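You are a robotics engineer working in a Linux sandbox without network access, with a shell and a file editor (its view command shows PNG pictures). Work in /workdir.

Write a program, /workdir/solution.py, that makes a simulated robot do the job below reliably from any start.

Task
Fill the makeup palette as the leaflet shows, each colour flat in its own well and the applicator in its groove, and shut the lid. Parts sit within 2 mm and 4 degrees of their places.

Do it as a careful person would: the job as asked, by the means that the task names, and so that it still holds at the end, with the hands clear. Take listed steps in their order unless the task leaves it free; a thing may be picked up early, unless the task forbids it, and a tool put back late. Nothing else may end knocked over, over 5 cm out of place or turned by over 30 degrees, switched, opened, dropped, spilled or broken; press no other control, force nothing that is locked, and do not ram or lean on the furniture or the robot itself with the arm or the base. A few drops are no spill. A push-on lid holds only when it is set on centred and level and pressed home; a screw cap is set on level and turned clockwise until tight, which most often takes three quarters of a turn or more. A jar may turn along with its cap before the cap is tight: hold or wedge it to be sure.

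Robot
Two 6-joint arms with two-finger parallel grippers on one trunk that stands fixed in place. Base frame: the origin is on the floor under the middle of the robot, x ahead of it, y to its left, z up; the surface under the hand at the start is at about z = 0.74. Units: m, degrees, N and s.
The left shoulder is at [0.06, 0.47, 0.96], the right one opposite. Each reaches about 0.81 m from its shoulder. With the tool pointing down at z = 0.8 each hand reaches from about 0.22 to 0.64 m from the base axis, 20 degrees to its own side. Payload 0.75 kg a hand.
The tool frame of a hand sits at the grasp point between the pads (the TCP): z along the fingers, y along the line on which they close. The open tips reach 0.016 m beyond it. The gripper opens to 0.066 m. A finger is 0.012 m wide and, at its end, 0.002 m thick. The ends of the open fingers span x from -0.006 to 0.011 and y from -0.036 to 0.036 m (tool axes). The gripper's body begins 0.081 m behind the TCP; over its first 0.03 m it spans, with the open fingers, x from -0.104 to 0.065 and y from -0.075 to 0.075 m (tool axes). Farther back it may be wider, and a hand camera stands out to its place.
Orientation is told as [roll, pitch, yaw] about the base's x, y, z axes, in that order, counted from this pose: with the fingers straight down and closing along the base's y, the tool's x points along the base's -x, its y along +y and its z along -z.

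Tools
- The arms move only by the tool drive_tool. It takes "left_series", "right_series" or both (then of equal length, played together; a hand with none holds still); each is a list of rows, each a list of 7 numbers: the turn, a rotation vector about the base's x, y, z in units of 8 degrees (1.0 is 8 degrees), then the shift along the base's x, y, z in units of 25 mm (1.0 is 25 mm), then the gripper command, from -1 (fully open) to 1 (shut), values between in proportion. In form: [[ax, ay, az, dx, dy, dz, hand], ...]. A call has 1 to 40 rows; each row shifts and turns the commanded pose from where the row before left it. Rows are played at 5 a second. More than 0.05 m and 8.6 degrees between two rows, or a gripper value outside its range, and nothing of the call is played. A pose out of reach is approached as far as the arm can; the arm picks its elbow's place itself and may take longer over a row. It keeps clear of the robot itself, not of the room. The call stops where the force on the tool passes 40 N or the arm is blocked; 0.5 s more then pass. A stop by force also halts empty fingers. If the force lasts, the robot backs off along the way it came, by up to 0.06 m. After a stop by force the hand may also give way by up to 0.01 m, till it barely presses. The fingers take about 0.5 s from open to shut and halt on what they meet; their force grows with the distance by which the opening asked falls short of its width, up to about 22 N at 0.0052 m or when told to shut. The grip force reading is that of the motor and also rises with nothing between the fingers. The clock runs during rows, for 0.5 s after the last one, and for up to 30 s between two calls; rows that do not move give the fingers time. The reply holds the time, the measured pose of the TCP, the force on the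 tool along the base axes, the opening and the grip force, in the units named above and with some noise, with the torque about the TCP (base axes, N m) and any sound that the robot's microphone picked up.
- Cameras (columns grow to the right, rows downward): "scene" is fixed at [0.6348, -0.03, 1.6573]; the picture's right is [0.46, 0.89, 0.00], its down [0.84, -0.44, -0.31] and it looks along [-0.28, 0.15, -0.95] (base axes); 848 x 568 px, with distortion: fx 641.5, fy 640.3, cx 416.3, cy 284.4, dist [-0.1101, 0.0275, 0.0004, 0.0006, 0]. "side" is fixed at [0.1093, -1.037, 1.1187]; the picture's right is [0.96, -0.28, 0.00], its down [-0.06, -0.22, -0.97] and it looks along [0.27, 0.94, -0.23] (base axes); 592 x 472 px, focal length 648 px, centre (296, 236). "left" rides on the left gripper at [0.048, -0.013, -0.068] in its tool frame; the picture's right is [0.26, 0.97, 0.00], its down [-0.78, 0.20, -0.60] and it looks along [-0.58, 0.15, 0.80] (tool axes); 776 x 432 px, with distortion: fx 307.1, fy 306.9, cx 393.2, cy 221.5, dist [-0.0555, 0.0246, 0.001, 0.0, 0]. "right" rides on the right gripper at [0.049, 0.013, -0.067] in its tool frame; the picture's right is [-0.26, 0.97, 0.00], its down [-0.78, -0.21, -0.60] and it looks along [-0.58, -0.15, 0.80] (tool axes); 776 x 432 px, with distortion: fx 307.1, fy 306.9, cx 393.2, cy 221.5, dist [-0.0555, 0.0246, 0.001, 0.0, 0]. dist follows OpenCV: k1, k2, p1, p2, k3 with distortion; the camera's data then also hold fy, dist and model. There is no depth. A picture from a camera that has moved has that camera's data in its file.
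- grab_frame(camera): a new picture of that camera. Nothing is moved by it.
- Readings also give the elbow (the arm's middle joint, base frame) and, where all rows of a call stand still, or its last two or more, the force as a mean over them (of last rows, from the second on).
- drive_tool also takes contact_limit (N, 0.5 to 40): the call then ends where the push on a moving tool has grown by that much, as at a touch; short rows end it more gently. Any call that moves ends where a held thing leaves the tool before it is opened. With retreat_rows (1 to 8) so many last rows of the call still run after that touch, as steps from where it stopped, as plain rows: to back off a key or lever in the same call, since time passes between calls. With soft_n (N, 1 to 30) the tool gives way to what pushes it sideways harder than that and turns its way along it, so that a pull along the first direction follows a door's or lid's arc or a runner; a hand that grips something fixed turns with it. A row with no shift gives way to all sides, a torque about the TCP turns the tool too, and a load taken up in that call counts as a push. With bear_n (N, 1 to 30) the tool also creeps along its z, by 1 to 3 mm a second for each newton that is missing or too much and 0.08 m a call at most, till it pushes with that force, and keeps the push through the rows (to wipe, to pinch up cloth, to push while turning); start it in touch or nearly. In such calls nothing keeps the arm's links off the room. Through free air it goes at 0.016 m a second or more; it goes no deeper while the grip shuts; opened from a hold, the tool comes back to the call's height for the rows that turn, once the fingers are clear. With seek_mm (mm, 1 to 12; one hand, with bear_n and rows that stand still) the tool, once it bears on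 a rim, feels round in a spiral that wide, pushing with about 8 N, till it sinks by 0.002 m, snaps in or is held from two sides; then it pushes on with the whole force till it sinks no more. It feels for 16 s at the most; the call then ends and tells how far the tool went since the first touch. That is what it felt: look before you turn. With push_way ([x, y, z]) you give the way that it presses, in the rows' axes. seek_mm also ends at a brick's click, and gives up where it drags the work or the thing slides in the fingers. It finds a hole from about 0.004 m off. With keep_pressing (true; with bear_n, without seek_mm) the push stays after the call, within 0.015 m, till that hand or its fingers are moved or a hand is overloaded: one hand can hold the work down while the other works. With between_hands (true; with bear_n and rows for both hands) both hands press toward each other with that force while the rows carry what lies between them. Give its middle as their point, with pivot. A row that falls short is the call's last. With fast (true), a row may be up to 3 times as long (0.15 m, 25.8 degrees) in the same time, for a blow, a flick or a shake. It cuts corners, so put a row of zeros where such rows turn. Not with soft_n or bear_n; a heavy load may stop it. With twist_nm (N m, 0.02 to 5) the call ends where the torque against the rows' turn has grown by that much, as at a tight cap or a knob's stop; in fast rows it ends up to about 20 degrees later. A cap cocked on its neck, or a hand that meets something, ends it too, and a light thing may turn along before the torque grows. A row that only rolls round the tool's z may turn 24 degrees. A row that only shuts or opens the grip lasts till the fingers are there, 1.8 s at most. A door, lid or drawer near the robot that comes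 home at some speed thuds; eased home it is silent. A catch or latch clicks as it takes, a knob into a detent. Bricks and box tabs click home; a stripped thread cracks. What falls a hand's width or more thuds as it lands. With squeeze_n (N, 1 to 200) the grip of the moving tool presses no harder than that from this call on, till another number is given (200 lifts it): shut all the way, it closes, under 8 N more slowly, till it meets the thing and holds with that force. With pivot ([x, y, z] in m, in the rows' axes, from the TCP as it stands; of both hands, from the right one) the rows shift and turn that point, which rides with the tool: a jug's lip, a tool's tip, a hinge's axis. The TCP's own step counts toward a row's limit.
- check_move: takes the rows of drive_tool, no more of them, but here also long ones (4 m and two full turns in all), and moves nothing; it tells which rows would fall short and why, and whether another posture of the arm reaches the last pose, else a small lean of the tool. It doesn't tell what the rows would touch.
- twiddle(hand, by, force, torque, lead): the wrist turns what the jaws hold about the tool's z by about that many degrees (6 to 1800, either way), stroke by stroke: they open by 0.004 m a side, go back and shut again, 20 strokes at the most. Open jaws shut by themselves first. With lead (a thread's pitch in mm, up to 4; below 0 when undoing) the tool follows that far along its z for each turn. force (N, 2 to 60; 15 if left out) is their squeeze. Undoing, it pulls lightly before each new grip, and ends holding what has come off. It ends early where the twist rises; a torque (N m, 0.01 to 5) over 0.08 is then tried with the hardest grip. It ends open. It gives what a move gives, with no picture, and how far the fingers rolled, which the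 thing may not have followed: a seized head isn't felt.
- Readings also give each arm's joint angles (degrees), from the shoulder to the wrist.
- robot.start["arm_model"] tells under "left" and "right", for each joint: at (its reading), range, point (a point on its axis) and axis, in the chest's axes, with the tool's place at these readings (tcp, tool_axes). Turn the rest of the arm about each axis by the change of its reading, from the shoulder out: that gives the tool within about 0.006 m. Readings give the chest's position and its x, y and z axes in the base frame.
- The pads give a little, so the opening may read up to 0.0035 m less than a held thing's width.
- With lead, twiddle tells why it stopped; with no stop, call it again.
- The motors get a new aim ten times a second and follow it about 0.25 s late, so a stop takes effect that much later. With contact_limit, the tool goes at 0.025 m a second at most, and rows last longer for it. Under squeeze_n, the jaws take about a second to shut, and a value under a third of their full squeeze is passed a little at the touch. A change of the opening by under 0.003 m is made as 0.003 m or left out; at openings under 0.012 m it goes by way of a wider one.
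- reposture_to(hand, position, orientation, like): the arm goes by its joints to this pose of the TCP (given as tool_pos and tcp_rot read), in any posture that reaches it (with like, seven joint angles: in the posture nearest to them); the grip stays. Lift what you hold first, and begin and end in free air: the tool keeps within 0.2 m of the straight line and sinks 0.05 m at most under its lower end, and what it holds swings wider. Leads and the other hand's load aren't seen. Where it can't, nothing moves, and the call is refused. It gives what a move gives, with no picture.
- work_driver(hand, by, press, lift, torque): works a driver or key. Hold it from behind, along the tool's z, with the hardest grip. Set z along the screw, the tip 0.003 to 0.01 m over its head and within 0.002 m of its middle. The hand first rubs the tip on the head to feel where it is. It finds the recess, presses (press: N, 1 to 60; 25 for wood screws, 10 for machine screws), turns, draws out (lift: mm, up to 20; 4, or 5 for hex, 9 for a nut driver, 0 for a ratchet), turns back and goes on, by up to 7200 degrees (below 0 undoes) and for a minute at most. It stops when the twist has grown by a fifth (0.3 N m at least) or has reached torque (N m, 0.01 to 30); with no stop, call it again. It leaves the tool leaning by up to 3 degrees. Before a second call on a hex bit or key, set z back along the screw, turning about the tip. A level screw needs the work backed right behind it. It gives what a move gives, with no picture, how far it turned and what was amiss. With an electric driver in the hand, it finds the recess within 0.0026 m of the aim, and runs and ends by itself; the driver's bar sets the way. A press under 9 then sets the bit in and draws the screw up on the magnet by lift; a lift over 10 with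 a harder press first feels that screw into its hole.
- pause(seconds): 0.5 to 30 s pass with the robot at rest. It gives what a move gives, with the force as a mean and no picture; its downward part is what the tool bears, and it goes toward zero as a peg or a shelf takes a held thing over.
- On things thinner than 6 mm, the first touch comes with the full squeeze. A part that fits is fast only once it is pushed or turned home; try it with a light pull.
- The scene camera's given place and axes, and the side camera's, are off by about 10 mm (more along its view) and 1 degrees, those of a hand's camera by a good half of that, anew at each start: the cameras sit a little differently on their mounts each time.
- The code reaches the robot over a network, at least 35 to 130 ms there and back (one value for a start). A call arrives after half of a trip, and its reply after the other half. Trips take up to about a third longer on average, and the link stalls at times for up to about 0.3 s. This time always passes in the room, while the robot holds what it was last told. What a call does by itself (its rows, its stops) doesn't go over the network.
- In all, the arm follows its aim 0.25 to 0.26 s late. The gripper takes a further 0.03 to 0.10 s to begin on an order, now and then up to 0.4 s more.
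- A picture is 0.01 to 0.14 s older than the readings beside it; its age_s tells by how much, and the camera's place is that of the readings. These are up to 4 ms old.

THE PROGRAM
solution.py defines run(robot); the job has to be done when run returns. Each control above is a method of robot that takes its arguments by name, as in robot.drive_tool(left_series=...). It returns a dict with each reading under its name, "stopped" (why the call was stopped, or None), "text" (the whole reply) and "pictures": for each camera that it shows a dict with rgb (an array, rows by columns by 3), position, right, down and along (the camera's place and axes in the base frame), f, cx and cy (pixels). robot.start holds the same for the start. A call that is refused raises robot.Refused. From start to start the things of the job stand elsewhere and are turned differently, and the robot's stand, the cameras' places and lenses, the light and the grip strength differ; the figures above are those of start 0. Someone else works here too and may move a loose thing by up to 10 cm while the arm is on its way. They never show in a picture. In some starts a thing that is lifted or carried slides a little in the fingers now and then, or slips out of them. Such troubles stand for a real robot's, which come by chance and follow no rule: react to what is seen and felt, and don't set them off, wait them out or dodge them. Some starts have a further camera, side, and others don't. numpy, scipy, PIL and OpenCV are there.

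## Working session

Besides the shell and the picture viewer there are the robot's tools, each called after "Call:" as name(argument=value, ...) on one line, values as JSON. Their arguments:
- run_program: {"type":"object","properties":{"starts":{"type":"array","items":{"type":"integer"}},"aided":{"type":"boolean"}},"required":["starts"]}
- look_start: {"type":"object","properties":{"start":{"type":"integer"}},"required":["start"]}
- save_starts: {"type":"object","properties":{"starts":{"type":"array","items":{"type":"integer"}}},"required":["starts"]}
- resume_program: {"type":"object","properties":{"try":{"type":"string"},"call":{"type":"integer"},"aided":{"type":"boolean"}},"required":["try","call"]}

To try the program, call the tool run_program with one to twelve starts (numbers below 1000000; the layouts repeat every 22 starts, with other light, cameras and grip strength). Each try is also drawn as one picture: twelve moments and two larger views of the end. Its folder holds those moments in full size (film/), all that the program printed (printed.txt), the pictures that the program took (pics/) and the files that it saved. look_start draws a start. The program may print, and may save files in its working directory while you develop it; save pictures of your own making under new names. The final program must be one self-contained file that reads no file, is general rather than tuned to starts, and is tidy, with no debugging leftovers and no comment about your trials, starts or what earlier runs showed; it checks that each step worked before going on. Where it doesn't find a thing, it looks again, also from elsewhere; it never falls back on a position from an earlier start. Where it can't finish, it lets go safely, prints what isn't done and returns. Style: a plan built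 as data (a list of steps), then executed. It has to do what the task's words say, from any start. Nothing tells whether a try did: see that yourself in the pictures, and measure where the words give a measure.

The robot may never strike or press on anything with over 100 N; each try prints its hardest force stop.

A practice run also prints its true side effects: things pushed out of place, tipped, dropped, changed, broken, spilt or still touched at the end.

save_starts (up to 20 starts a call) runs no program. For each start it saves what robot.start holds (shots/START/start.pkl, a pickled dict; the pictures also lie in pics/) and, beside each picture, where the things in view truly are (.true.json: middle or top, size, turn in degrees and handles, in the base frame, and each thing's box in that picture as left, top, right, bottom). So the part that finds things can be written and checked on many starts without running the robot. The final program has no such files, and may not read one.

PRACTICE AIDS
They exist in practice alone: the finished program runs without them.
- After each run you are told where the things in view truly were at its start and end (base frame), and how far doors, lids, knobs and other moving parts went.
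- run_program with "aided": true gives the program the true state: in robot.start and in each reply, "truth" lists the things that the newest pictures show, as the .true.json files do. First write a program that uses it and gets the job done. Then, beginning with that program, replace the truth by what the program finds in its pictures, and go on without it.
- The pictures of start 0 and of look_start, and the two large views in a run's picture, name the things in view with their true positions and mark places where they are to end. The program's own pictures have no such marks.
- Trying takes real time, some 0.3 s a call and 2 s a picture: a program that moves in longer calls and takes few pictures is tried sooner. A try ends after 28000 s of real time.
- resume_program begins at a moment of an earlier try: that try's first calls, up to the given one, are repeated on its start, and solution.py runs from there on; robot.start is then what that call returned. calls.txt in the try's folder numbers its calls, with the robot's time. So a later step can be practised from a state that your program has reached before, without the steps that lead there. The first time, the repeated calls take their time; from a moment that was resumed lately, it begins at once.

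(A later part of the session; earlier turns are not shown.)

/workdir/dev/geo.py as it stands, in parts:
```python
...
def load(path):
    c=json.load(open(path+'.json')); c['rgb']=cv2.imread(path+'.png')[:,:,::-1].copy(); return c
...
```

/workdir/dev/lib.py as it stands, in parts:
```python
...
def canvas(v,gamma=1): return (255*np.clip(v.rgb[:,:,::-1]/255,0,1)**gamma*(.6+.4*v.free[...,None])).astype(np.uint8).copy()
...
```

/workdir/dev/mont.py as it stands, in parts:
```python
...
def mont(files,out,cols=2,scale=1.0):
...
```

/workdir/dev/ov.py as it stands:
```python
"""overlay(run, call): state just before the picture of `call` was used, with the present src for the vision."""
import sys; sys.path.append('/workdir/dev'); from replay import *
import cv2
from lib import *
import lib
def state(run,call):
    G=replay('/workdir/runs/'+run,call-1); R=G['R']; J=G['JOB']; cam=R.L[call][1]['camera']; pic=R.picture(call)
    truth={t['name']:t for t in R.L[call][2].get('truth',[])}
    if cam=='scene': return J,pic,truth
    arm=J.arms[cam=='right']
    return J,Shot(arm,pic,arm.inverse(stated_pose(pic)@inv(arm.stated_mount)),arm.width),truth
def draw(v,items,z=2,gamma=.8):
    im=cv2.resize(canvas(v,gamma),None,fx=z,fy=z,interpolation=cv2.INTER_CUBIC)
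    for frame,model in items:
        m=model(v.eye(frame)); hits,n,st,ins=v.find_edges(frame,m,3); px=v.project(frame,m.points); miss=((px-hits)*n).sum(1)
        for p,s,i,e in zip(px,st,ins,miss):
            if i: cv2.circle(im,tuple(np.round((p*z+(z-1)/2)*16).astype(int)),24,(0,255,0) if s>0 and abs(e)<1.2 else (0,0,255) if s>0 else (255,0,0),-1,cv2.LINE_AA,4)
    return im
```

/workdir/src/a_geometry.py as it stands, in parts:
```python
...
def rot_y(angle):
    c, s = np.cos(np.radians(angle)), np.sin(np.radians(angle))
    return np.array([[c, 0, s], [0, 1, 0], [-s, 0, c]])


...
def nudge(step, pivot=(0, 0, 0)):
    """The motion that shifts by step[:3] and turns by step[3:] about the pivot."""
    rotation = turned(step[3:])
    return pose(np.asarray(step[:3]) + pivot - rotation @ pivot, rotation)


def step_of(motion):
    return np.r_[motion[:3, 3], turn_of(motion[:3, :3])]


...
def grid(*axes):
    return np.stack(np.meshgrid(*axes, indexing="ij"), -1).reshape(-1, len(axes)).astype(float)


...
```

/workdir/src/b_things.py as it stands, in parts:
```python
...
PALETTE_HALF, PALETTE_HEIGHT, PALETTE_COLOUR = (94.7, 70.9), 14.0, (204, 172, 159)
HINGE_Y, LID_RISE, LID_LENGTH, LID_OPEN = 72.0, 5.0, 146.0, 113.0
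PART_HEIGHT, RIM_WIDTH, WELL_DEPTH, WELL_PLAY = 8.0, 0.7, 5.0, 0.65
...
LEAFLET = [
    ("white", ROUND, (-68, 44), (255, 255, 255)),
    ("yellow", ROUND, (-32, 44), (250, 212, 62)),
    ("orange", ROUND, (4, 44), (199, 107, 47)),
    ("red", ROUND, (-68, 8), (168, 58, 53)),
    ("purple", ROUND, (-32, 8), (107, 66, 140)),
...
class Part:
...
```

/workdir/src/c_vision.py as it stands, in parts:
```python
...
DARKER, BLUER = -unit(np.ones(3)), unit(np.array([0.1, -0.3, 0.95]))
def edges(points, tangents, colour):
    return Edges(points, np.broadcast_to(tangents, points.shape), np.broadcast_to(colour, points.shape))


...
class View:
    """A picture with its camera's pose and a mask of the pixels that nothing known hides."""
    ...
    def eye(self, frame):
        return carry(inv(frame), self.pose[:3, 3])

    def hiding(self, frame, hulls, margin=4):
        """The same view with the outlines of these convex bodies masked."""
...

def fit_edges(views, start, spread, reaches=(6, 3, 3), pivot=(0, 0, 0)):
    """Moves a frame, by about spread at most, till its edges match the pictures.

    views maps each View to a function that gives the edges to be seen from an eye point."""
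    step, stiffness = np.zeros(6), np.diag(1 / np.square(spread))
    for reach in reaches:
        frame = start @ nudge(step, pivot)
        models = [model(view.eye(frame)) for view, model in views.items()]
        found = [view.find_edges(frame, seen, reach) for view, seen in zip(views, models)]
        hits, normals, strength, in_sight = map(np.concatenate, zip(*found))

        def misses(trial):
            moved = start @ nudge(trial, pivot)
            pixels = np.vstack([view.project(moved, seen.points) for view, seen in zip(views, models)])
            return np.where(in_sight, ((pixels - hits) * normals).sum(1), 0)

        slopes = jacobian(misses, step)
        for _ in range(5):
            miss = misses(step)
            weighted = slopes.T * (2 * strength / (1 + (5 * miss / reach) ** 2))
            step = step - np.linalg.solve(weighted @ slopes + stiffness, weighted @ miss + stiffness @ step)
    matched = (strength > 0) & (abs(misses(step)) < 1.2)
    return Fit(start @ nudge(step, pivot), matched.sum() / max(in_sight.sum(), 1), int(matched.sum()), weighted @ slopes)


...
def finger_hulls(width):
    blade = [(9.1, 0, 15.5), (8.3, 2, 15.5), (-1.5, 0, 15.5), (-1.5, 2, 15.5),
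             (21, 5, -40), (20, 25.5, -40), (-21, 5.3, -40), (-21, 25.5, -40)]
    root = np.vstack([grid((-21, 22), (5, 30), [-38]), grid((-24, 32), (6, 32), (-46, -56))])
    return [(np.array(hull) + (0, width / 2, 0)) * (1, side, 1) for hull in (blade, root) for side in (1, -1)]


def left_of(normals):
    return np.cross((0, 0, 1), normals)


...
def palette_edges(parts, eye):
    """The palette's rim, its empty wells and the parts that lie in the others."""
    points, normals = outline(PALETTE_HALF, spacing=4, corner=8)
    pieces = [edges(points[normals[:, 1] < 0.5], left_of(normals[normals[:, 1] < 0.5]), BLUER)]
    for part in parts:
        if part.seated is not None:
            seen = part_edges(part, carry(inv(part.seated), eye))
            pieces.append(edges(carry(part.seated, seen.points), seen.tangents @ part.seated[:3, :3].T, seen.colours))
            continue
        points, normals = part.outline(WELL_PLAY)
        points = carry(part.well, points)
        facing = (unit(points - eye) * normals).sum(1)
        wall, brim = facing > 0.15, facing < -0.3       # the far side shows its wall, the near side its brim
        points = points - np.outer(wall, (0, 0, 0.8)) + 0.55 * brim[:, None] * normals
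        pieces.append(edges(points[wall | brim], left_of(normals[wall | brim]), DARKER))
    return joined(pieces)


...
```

View /workdir/tmp/m.png

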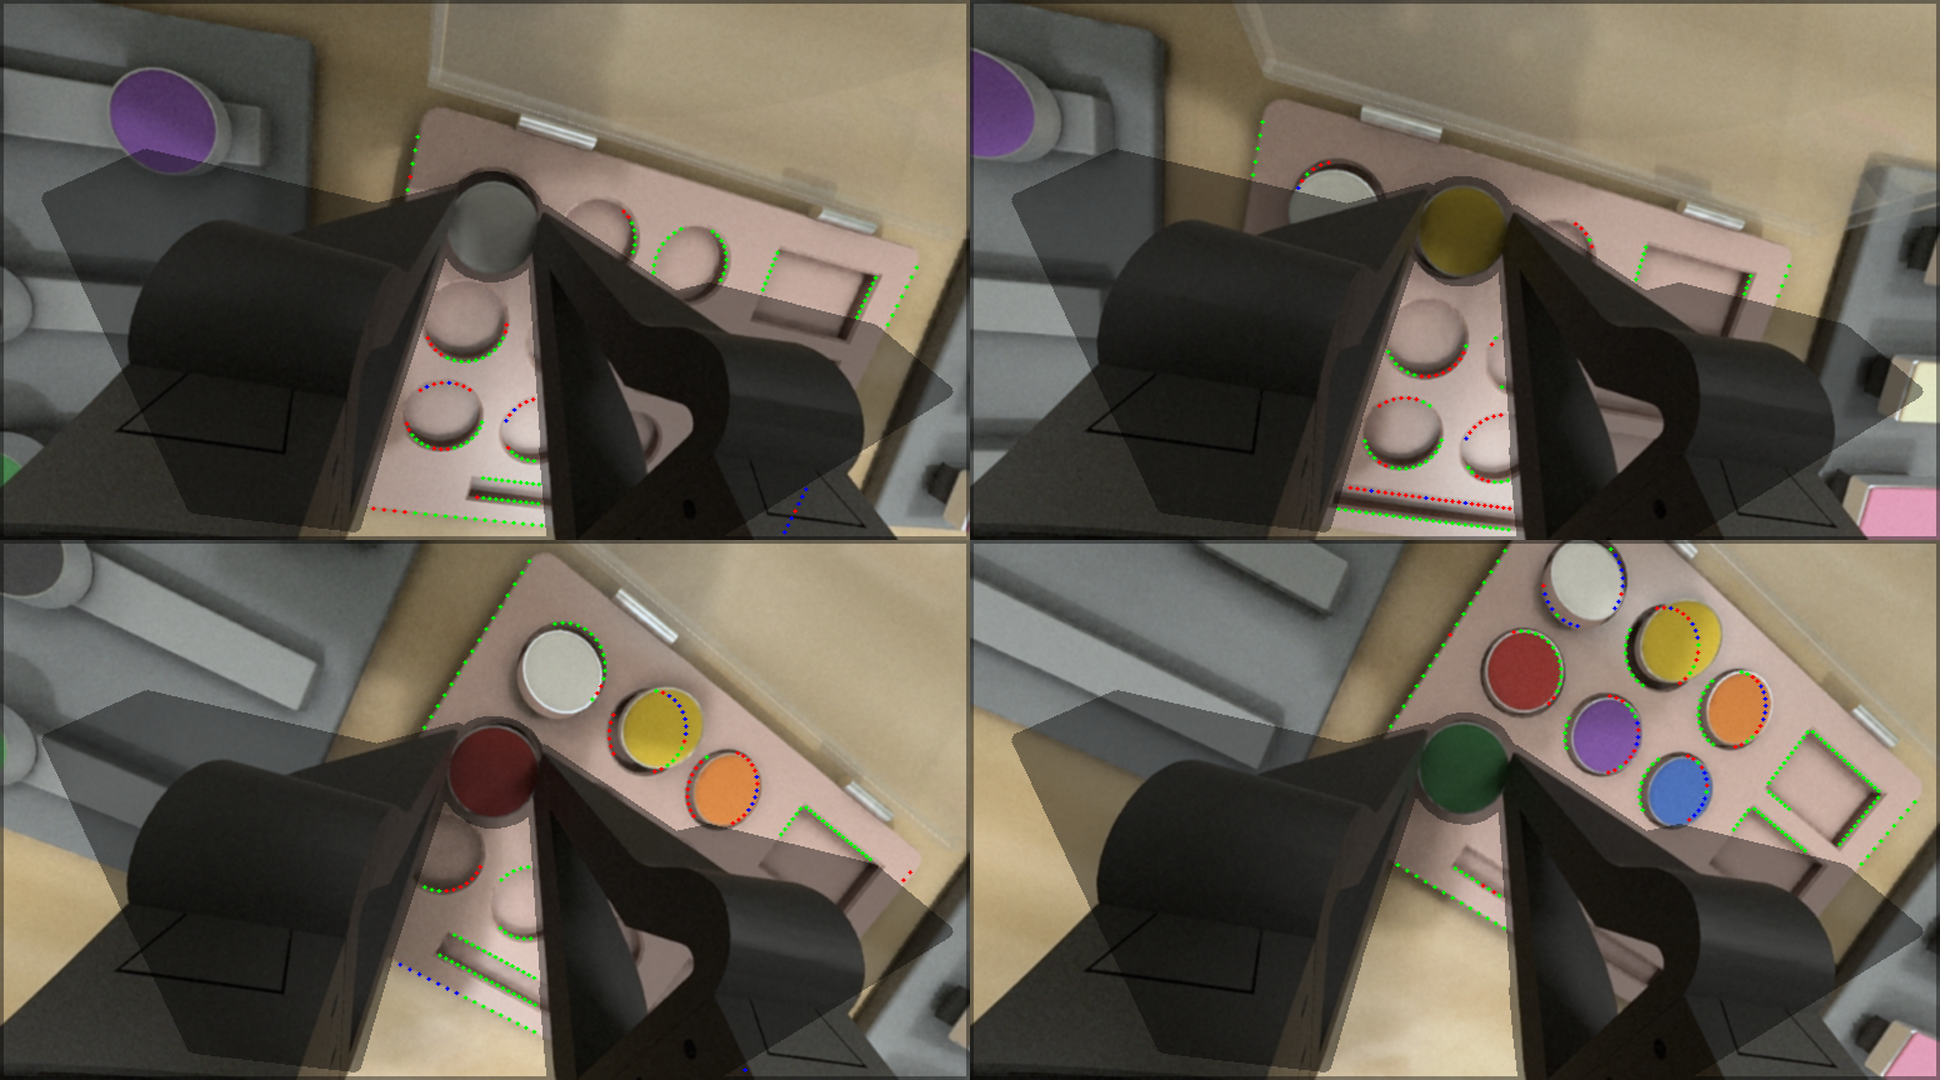

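```bash
cd /workdir; python3 - <<'E'
s=open('src/c_vision.py').read()
old=s[s.index("    root = np.vstack([grid((-21, 22)"):s.index("def left_of")]
new='''    angles = np.radians(np.arange(0, 360, 30))
    knuckle = [(x, 18 + 12 * np.cos(angle), -45 + 12 * np.sin(angle)) for x in (-21, 24) for angle in angles]
    plate = grid((-2, 40), (8, 34), (-50, -60))
    return [(np.array(hull) + (0, width / 2, 0)) * (1, side, 1) for hull in (blade, knuckle, plate) for side in (1, -1)]


'''
s=s.replace(old,new)
s=s.replace('''    pieces = [edges(points[normals[:, 1] < 0.5], left_of(normals[normals[:, 1] < 0.5]), BLUER)]
''','''    plain = (normals[:, 1] < 0.5) | (abs(abs(points[:, 0]) - HINGE_X) > 16)
    pieces = [edges(points[plain], left_of(normals[plain]), BLUER)]
''')
open('src/c_vision.py','w').write(s)
s=open('src/b_things.py').read()
s=s.replace("HINGE_Y, LID_RISE, LID_LENGTH, LID_OPEN = 72.0,","HINGE_X, HINGE_Y, LID_RISE, LID_LENGTH, LID_OPEN = 57.0, 72.0,")
open('src/b_things.py','w').write(s)
E
cat > /tmp/x.py <<'E'
exec(open('/workdir/dev/ov.py').read())
ims=[]
for run,calls in (('012_start2',(13,51,76)),('012_start0',(72,441,576))):
  for d in pickle.load(open(f'tmp/pal_{run}.pkl','rb')):
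    if d['call'] not in calls: continue
    parts=[Part(*r) for r in LEAFLET]
    for p,s in zip(parts,d['seated']): p.seated=s
    v=View(d['picture'],d['camera'],d['gain']).hiding(d['tool'],[*finger_hulls(d['width']),*d['hidden']])
    m=partial(palette_edges,parts); f=fit_edges({v:m},d['palette'],(4,4,4,1.5,1.5,1.5),(8,5,3,3))
    im=draw(v,[(f.pose,m)],z=1.2,gamma=.5)
    c,_=cv2.findContours(np.uint8(cv2.resize(v.free,None,fx=1.2,fy=1.2)<.5),cv2.RETR_LIST,cv2.CHAIN_APPROX_NONE); cv2.drawContours(im,c,-1,(255,255,0),1)
    ims.append(im); print(f.support,d['width'])
mont(ims,'tmp/m.png',2)
E
python3 /tmp/x.py
```

```text
0.36293436293436293 66.10000000000001
0.9329268292682927 24.299999999999997
0.6325301204819277 24.299999999999997
0.9402173913043478 49.7
0.935 42.9
0.11538461538461539 6.5
```

View /workdir/tmp/m.png

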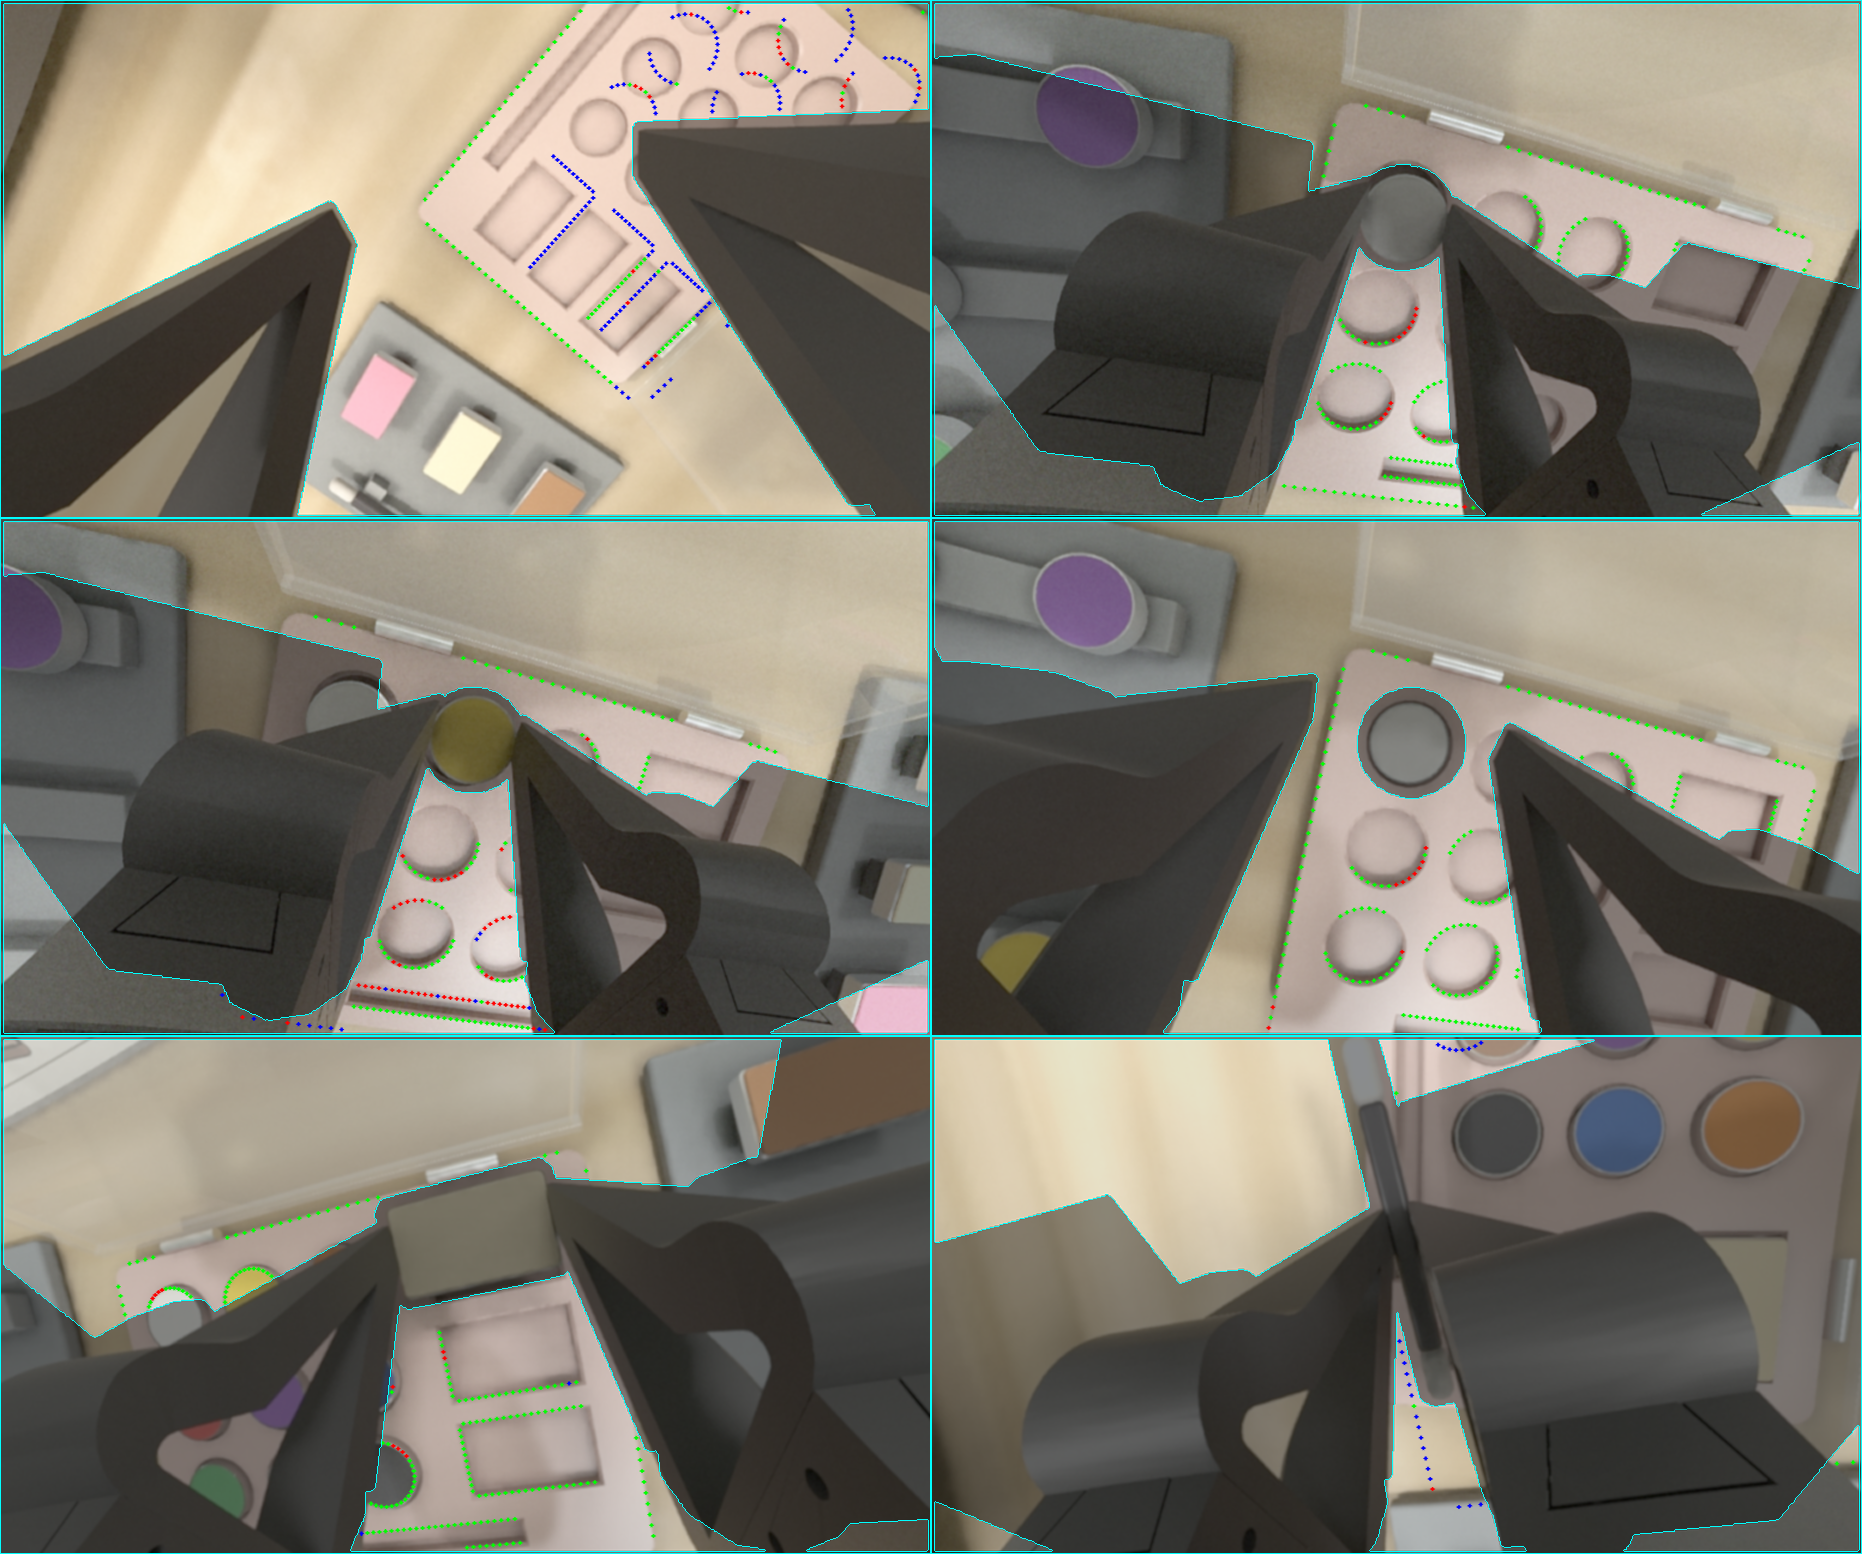

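```bash
cd /workdir; cat > /tmp/x.py <<'E'
exec(open('/workdir/dev/ov.py').read())
from scipy.optimize import minimize
groups={}
for run in ('012_start2','012_start0'):
  for d in pickle.load(open(f'tmp/pal_{run}.pkl','rb')):
    groups.setdefault((run,d['arm'],round(d['width'])),[]).append(d)
G=[]
for k,g in groups.items():
    if k[2]>60 or (len(g)<2 and k[2]>10): continue
    dark=np.mean([d['picture']['rgb'].max(2)<62 for d in g],0)>.85
    d=g[0]; v=View(d['picture'],inv(d['tool'])@d['camera'])
    care=v.hiding(np.eye(4),[*finger_hulls(d['width'])[:2],*d['hidden']],8).free>0
    G.append((k,v,d['width'],dark,care)); print(k,len(g))
def hulls(p,w):
    a=np.radians(np.arange(0,360,20))
    kn=[(p[0]+p[2]*np.cos(t),y,p[1]+p[2]*np.sin(t)) for y in p[3:5] for t in a]
    pl=[(x,y,z) for x,z in ((p[5],p[6]),(p[7],p[8])) for y in p[9:11]]
    return [(np.array(h)+(0,w/2,0))*(1,s,1) for h in (kn,pl) for s in (1,-1)]
def cost(p):
    c=0
    for k,v,w,dark,care in G:
        m=v.hiding(np.eye(4),hulls(p,w),1).free==0
        c+=3*(dark&~m&care).sum()+(m&~dark&care).sum()
    return c
rng=np.random.default_rng(0)
p=np.array([0,-48,18,6,28, 15,-55,0,-75,6,34.]); best=cost(p)
for it in range(3500):
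    q=p+rng.normal(size=len(p))*(rng.random(len(p))<.35)*rng.choice([.5,1.5,4]); c=cost(q)
    if c<best: p,best=q,c
print(p,best)
ims=[]
for k,v,w,dark,care in G:
    im=canvas(v,.5); f=v.hiding(np.eye(4),[*finger_hulls(w)[:2],*hulls(p,w)],4).free
    c,_=cv2.findContours(np.uint8(f<.5),cv2.RETR_LIST,cv2.CHAIN_APPROX_NONE); cv2.drawContours(im,c,-1,(255,255,0),1); ims.append(im)
mont(ims,'tmp/m.png',3,.75)
E
time python3 /tmp/x.py
```

```text
('012_start2', 'left', 24) 13
('012_start2', 'left', 49) 2
('012_start2', 'right', 43) 3
('012_start2', 'right', 6) 1
('012_start0', 'left', 25) 18
('012_start0', 'left', 50) 18
('012_start0', 'right', 43) 6
('012_start0', 'right', 50) 8
('012_start0', 'right', 6) 2
[ -2.19 -45.65  23.06   7.15  30.2    7.89 -52.19   6.51 -72.    20.51  35.04] 149822
real	0m24.450s
user	0m24.295s
sys	0m0.168s
```

View /workdir/tmp/m.png

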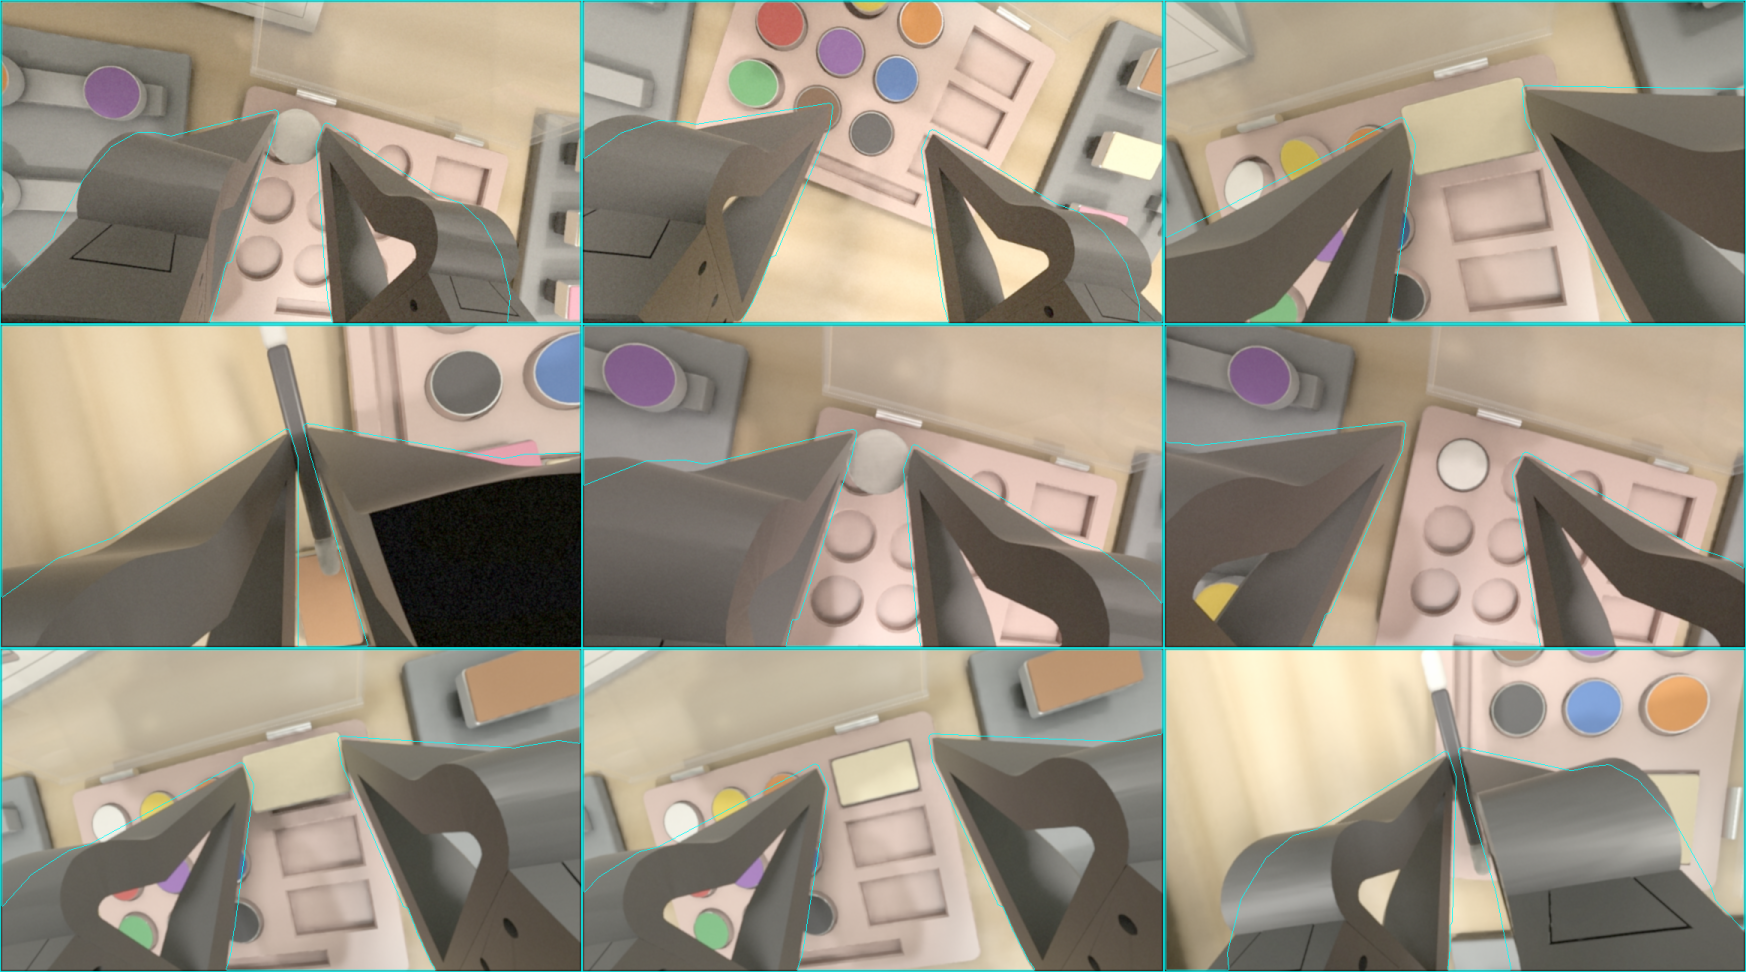

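```bash
cd /workdir; python3 - <<'E'
s=open('src/c_vision.py').read()
old=s[s.index("    angles = np.radians(np.arange(0, 360, 30))\n    knuckle"):s.index("    return [(np.array(hull) + (0, width")]
new='''    knuckle = [rot_y(angle)[:, 0] * 24.5 + (-2, y, -46) for angle in range(0, 360, 20) for y in (8, 33)]
    plate = grid((-10, 10), (8, 38), (-50, -75))
'''
s=s.replace(old,new)
s=s.replace('''    matched = (strength > 0) & (abs(misses(step)) < 1.2)
''','''    matched = (strength > 0) & (abs(misses(step)) < tolerance)
''').replace("def fit_edges(views, start, spread, reaches=(6, 3, 3), pivot=(0, 0, 0)):","def fit_edges(views, start, spread, reaches=(6, 3, 3), pivot=(0, 0, 0), tolerance=1.2):")
open('src/c_vision.py','w').write(s)
E
cat > /tmp/x.py <<'E'
exec(open('/workdir/dev/ov.py').read())
ims=[]
for run,calls in (('012_start2',(51,76)),('012_start0',(72,441,576,578))):
  for d in pickle.load(open(f'tmp/pal_{run}.pkl','rb')):
    parts=[Part(*r) for r in LEAFLET]
    for p,s in zip(parts,d['seated']): p.seated=s
    v=View(d['picture'],d['camera'],d['gain']).hiding(d['tool'],[*finger_hulls(d['width']),*d['hidden']])
    m=partial(palette_edges,parts); f=fit_edges({v:m},d['palette'],(4,4,4,1.5,1.5,1.5),(8,5,3,3),tolerance=1.6)
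    wrong=[fit_edges({v:m},d['palette']@nudge(s),(4,4,4,1.5,1.5,1.5),(8,5,3,3),tolerance=1.6) for s in ((36,0,0,0,0,0),(0,36,0,0,0,0),(-36,0,0,0,0,0),(0,-36,0,0,0,0),(20,10,0,0,0,0),(-50,20,0,0,0,5),(20,0,0,0,0,0),(0,20,0,0,0,0))]
    print(run[-1],d['call'],'%.2f %3d'%(f.support,f.count),step_of(inv(d['palette'])@f.pose),' '.join('%.2f'%w.support for w in wrong))
    if d['call'] not in calls: continue
    im=draw(v,[(f.pose,m)],z=1.2,gamma=.5)
    c,_=cv2.findContours(np.uint8(cv2.resize(v.free,None,fx=1.2,fy=1.2)<.5),cv2.RETR_LIST,cv2.CHAIN_APPROX_NONE); cv2.drawContours(im,c,-1,(255,255,0),1)
    ims.append(im)
mont(ims,'tmp/m.png',2)
E
python3 /tmp/x.py
```

```text
2 13 0.38  98 [ 4.04  0.05 10.79 -0.4  -4.17 -1.12] 0.32 0.15 0.32 0.37 0.24 0.11 0.35 0.22
2 15 0.84 127 [-1.58  0.3   0.96  0.28  0.94  0.07] 0.33 0.57 0.26 0.61 0.18 0.06 0.30 0.32
2 17 0.95 279 [-0.12  0.76 -0.02 -0.11 -0.25 -0.04] 0.61 0.73 0.66 0.46 0.18 0.28 0.45 0.37
2 26 0.43 103 [-0.83  3.64  0.73  0.63  0.   -2.36] 0.45 0.27 0.37 0.22 0.19 0.23 0.46 0.24
2 28 0.99 168 [-0.47 -0.46 -0.15 -0.31 -0.21 -0.01] 0.77 0.59 0.47 0.58 0.31 0.29 0.32 0.36
2 30 0.96 273 [ 0.02 -0.19 -0.04  0.3   0.13 -0.09] 0.49 0.57 0.46 0.48 0.21 0.23 0.50 0.52
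2 49 0.87 139 [ 0.28 -0.46 -0.15  0.14  0.36  0.09] 0.49 0.39 0.61 0.56 0.33 0.33 0.42 0.45
2 51 0.92 181 [-0.81  0.54  0.33 -0.51 -0.02 -1.01] 0.51 0.44 0.54 0.46 0.28 0.29 0.39 0.38
2 74 0.88 182 [-0.69  0.96  0.52 -0.38  0.17 -1.  ] 0.60 0.41 0.56 0.53 0.39 0.34 0.52 0.48
2 76 0.70 133 [ 0.51 -0.04  1.11 -1.22  0.27 -0.01] 0.53 0.34 0.45 0.57 0.35 0.32 0.49 0.44
2 99 0.82 169 [ 0.27  0.19  0.04 -0.29 -0.09 -0.01] 0.66 0.32 0.45 0.76 0.33 0.29 0.56 0.50
2 120 0.84 195 [ 0.19  0.05 -0.09 -0.06 -0.28 -0.02] 0.48 0.42 0.55 0.39 0.26 0.30 0.44 0.43
2 141 0.82 202 [ 0.17  0.04 -0.35  0.15 -0.02  0.02] 0.52 0.45 0.53 0.39 0.32 0.28 0.48 0.48
2 161 0.82 202 [ 0.71  0.34 -0.42  0.03  0.28  0.22] 0.50 0.56 0.45 0.39 0.27 0.23 0.47 0.48
2 181 0.78 232 [ 0.02  0.22 -0.03 -0.45 -0.33 -0.12] 0.51 0.53 0.40 0.48 0.22 0.25 0.38 0.39
2 202 0.84 240 [ 0.17  0.23 -0.31 -0.25 -0.15 -0.04] 0.46 0.67 0.40 0.56 0.25 0.19 0.34 0.46
2 204 0.84 234 [ 0.07 -0.04 -0.02 -0.17 -0.04 -0.05] 0.44 0.71 0.39 0.52 0.23 0.21 0.36 0.45
2 220 0.82 246 [-0.11  0.13  0.07 -0.23  0.18 -0.04] 0.45 0.60 0.46 0.41 0.26 0.18 0.39 0.45
2 241 0.89 217 [ 0.04 -0.08  0.21  0.05  0.2   0.17] 0.42 0.78 0.40 0.55 0.26 0.18 0.36 0.40
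2 243 0.89 225 [ 0.01  0.36  0.15 -0.19 -0.15 -0.07] 0.43 0.78 0.45 0.58 0.22 0.17 0.36 0.47
2 259 0.89 230 [ 0.16  0.16 -0.39 -0.03  0.11 -0.07] 0.48 0.71 0.45 0.47 0.19 0.19 0.42 0.49
2 261 0.97 208 [-0.46  0.25  0.09 -0.4  -0.2  -0.14] 0.36 0.65 0.47 0.62 0.33 0.25 0.46 0.46
2 281 0.87 168 [ 0.86  0.02 -0.17 -0.08 -0.09 -0.24] 0.31 0.24 0.34 0.85 0.26 0.17 0.40 0.37
2 283 0.46  71 [ 0.17  0.52  0.18 -1.16 -0.17 -0.11] 0.23 0.53 0.42 0.51 0.15 0.17 0.19 0.23
2 304 0.40 112 [-1.09  0.39 -0.56 -1.56  0.1  -0.08] 0.28 0.55 0.35 0.19 0.11 0.12 0.14 0.23
2 347 0.23  25 [-0.8  -0.15 -0.46 -0.63 -0.68  0.07] 0.16 0.37 0.22 0.10 0.18 0.23 0.37 0.13
0 12 0.08  18 [-0.26  3.4  -1.17 -1.02  0.41 -0.65] 0.21 0.31 0.05 0.06 0.40 0.22 0.20 0.24
0 14 0.85 164 [ 0.46  0.41  0.11 -0.25  0.32  0.03] 0.55 0.54 0.42 0.62 0.29 0.12 0.43 0.38
0 16 0.87 265 [-0.56  0.2  -0.23  0.27 -0.12 -0.05] 0.55 0.67 0.72 0.46 0.24 0.30 0.37 0.34
0 26 0.15  41 [-2.64  1.07  2.16 -0.72  1.42  0.71] 0.14 0.24 0.16 0.13 1.00 0.19 0.09 0.30
0 28 1.00 181 [ 0.11 -0.18  0.26  0.11 -0.05 -0.  ] 0.75 0.66 0.49 0.66 0.21 0.23 0.23 0.36
0 30 0.99 286 [ 0.09  0.15  0.06  0.15 -0.05 -0.06] 0.54 0.64 0.52 0.49 0.29 0.23 0.44 0.43
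0 52 0.97 128 [ 0.07 -0.39 -0.12 -0.17 -0.03  0.05] 0.54 0.26 0.50 0.72 0.27 0.28 0.21 0.36
0 54 0.99 140 [ 0.02 -0.02  0.07  0.02 -0.02 -0.01] 0.61 0.36 0.50 0.55 0.20 0.23 0.24 0.33
0 72 0.96 183 [ 0.   -0.31 -0.09  0.18  0.09 -0.08] 0.64 0.33 0.58 0.71 0.22 0.24 0.26 0.41
0 74 0.97 276 [-0.08  0.06 -0.18 -0.2  -0.16 -0.07] 0.59 0.53 0.51 0.44 0.23 0.21 0.30 0.44
0 93 0.90 131 [ 0.19 -0.5  -0.26 -0.11  0.06 -0.07] 0.70 0.28 0.42 0.76 0.20 0.24 0.27 0.37
0 95 0.99 163 [ 0.19  0.22 -0.1  -0.06 -0.11  0.03] 0.57 0.32 0.41 0.59 0.23 0.24 0.24 0.37
0 116 0.92 197 [-0.01 -0.19  0.13  0.11  0.14 -0.02] 0.62 0.27 0.50 0.65 0.24 0.20 0.34 0.36
0 118 0.95 291 [-0.16  0.24 -0.09  0.01 -0.11  0.07] 0.54 0.52 0.48 0.33 0.19 0.30 0.35 0.37
0 138 0.93 201 [-0.17 -0.43 -0.26 -0.22 -0.04 -0.06] 0.64 0.25 0.30 0.68 0.23 0.16 0.39 0.30
0 140 0.97 166 [-0.03  0.07  0.28 -0.03 -0.06  0.02] 0.60 0.27 0.30 0.67 0.23 0.28 0.21 0.25
0 158 0.94 261 [ 0.28 -0.07 -0.05  0.07  0.07  0.04] 0.66 0.29 0.44 0.58 0.30 0.18 0.40 0.30
0 160 0.95 293 [-0.27  0.08 -0.02  0.02 -0.05  0.02] 0.66 0.50 0.41 0.29 0.22 0.21 0.37 0.39
0 182 0.98 274 [ 0.05  0.14 -0.17  0.2   0.02 -0.01] 0.57 0.40 0.43 0.31 0.15 0.15 0.26 0.25
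0 184 0.96 264 [-0.1  -0.19  0.37 -0.21 -0.09 -0.02] 0.53 0.42 0.46 0.33 0.11 0.18 0.26 0.25
0 201 0.99 341 [ 0.17 -0.06 -0.03 -0.15 -0.09 -0.05] 0.65 0.34 0.54 0.33 0.13 0.17 0.31 0.30
0 203 0.98 313 [ 0.01  0.09 -0.11 -0.39 -0.07 -0.02] 0.55 0.77 0.45 0.35 0.19 0.13 0.24 0.38
0 225 0.98 311 [-0.02  0.25 -0.19  0.06  0.05 -0.  ] 0.52 0.57 0.39 0.39 0.09 0.15 0.17 0.32
0 227 0.98 296 [-0.15  0.11  0.27 -0.06 -0.03 -0.02] 0.50 0.58 0.40 0.43 0.10 0.16 0.17 0.33
0 250 0.98 364 [ 0.65 -0.38 -0.22 -0.08 -0.01  0.07] 0.58 0.44 0.49 0.27 0.14 0.15 0.26 0.31
0 252 0.98 281 [-0.2   0.37  0.11 -0.14 -0.03 -0.02] 0.49 0.76 0.36 0.49 0.15 0.18 0.19 0.37
0 273 0.98 314 [ 0.05 -0.39 -0.06  0.07  0.12 -0.  ] 0.55 0.51 0.52 0.39 0.14 0.15 0.27 0.30
0 275 0.96 300 [ 0.14 -0.06 -0.17 -0.07 -0.05  0.05] 0.55 0.51 0.53 0.42 0.14 0.12 0.26 0.32
0 289 0.99 381 [-0.47 -0.02  0.31  0.03 -0.05 -0.15] 0.60 0.37 0.51 0.27 0.18 0.12 0.35 0.32
0 291 1.00 302 [-0.44 -0.17 -0.03 -0.01 -0.03 -0.  ] 0.50 0.61 0.45 0.41 0.18 0.23 0.31 0.37
0 312 1.00 290 [ 0.    0.05 -0.05 -0.05 -0.07  0.02] 0.43 0.58 0.45 0.43 0.12 0.08 0.13 0.27
0 314 1.00 256 [ 0.11  0.03 -0.03 -0.01 -0.04 -0.01] 0.45 0.58 0.44 0.40 0.13 0.08 0.10 0.27
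0 332 1.00 335 [0.14 0.1  0.06 0.02 0.02 0.03] 0.41 0.55 0.44 0.44 0.10 0.09 0.11 0.29
0 334 1.00 212 [ 0.3   0.08  0.26 -0.1   0.09  0.05] 0.56 0.48 0.48 0.38 0.27 0.23 0.25 0.36
0 353 0.99 294 [ 0.17  0.02 -0.48  0.1  -0.05 -0.04] 0.41 0.59 0.45 0.43 0.09 0.11 0.15 0.31
0 355 0.99 285 [-0.01 -0.15  0.36 -0.01 -0.    0.01] 0.44 0.60 0.44 0.43 0.10 0.08 0.14 0.31
0 372 0.99 313 [ 0.02 -0.04  0.02  0.03  0.03  0.04] 0.46 0.55 0.53 0.36 0.12 0.16 0.15 0.31
0 374 1.00 209 [ 0.09 -0.   -0.04 -0.04  0.03  0.05] 0.50 0.46 0.36 0.37 0.28 0.17 0.32 0.39
0 394 0.94 243 [-0.08  0.03  0.14  0.2   0.15 -0.03] 0.38 0.46 0.55 0.40 0.12 0.07 0.18 0.26
0 396 0.94 237 [-0.09  0.13 -0.12  0.07 -0.01 -0.02] 0.41 0.47 0.65 0.41 0.11 0.06 0.22 0.26
0 419 1.00 330 [-0.08  0.08 -0.01 -0.19 -0.26 -0.06] 0.49 0.40 0.52 0.29 0.20 0.14 0.33 0.29
0 421 1.00 233 [-0.01 -0.02  0.09 -0.07 -0.05  0.02] 0.39 0.41 0.34 0.36 0.26 0.15 0.27 0.29
0 441 0.99 206 [ 0.21  0.42 -0.65 -0.2   0.05 -0.17] 0.36 0.17 0.40 0.73 0.24 0.15 0.42 0.27
0 443 0.96 192 [-0.32  0.18  0.22  0.07 -0.13  0.03] 0.37 0.17 0.35 0.82 0.19 0.11 0.33 0.19
0 465 0.99 264 [-0.23  0.3   0.05  0.19 -0.23  0.18] 0.42 0.20 0.39 0.73 0.22 0.12 0.41 0.30
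0 467 0.98 341 [ 0.15  0.07  0.06 -0.28  0.08  0.04] 0.47 0.21 0.41 0.39 0.15 0.08 0.30 0.21
0 489 0.97 358 [-0.04 -0.11  0.02  0.1   0.02  0.05] 0.47 0.18 0.40 0.22 0.17 0.04 0.33 0.16
0 491 0.95 352 [-0.04  0.13 -0.07 -0.14  0.1   0.02] 0.42 0.21 0.36 0.23 0.15 0.03 0.31 0.14
0 512 0.98 386 [-0.37  0.07  0.15  0.17 -0.09 -0.05] 0.50 0.18 0.41 0.27 0.16 0.06 0.33 0.15
0 514 0.98 382 [ 0.03 -0.08 -0.07 -0.18 -0.02 -0.03] 0.45 0.28 0.34 0.29 0.08 0.05 0.16 0.19
0 534 0.98 415 [ 0.25 -0.26  0.04 -0.08  0.13  0.08] 0.45 0.28 0.33 0.29 0.08 0.05 0.20 0.16
0 536 0.98 357 [ 0.11  0.01 -0.04  0.15  0.03 -0.03] 0.42 0.32 0.39 0.30 0.10 0.08 0.17 0.12
0 552 0.99 427 [-0.2   0.15  0.18  0.22 -0.32 -0.03] 0.42 0.26 0.35 0.31 0.12 0.04 0.23 0.16
0 554 0.98 314 [-0.06  0.01  0.14  0.25 -0.23 -0.11] 0.37 0.32 0.33 0.28 0.13 0.12 0.15 0.24
0 576 0.12  26 [ 3.18  3.43 -0.22 -2.32  1.6   0.62] 0.07 0.10 0.17 0.06 0.15 0.07 0.22 0.07
0 578 0.87 164 [ 0.07  0.17  0.18 -0.04 -0.11  0.13] 0.52 0.39 0.53 0.15 0.05 0.13 0.18 0.05
0 603 0.55 133 [-0.1  -0.07 -0.24  0.35  0.42  0.04] 0.96 0.28 0.41 0.15 0.08 0.09 0.27 0.12
0 605 0.96 290 [ 0.1   0.09 -0.22  0.54 -0.16 -0.  ] 0.39 0.23 0.62 0.27 0.05 0.08 0.24 0.08
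```

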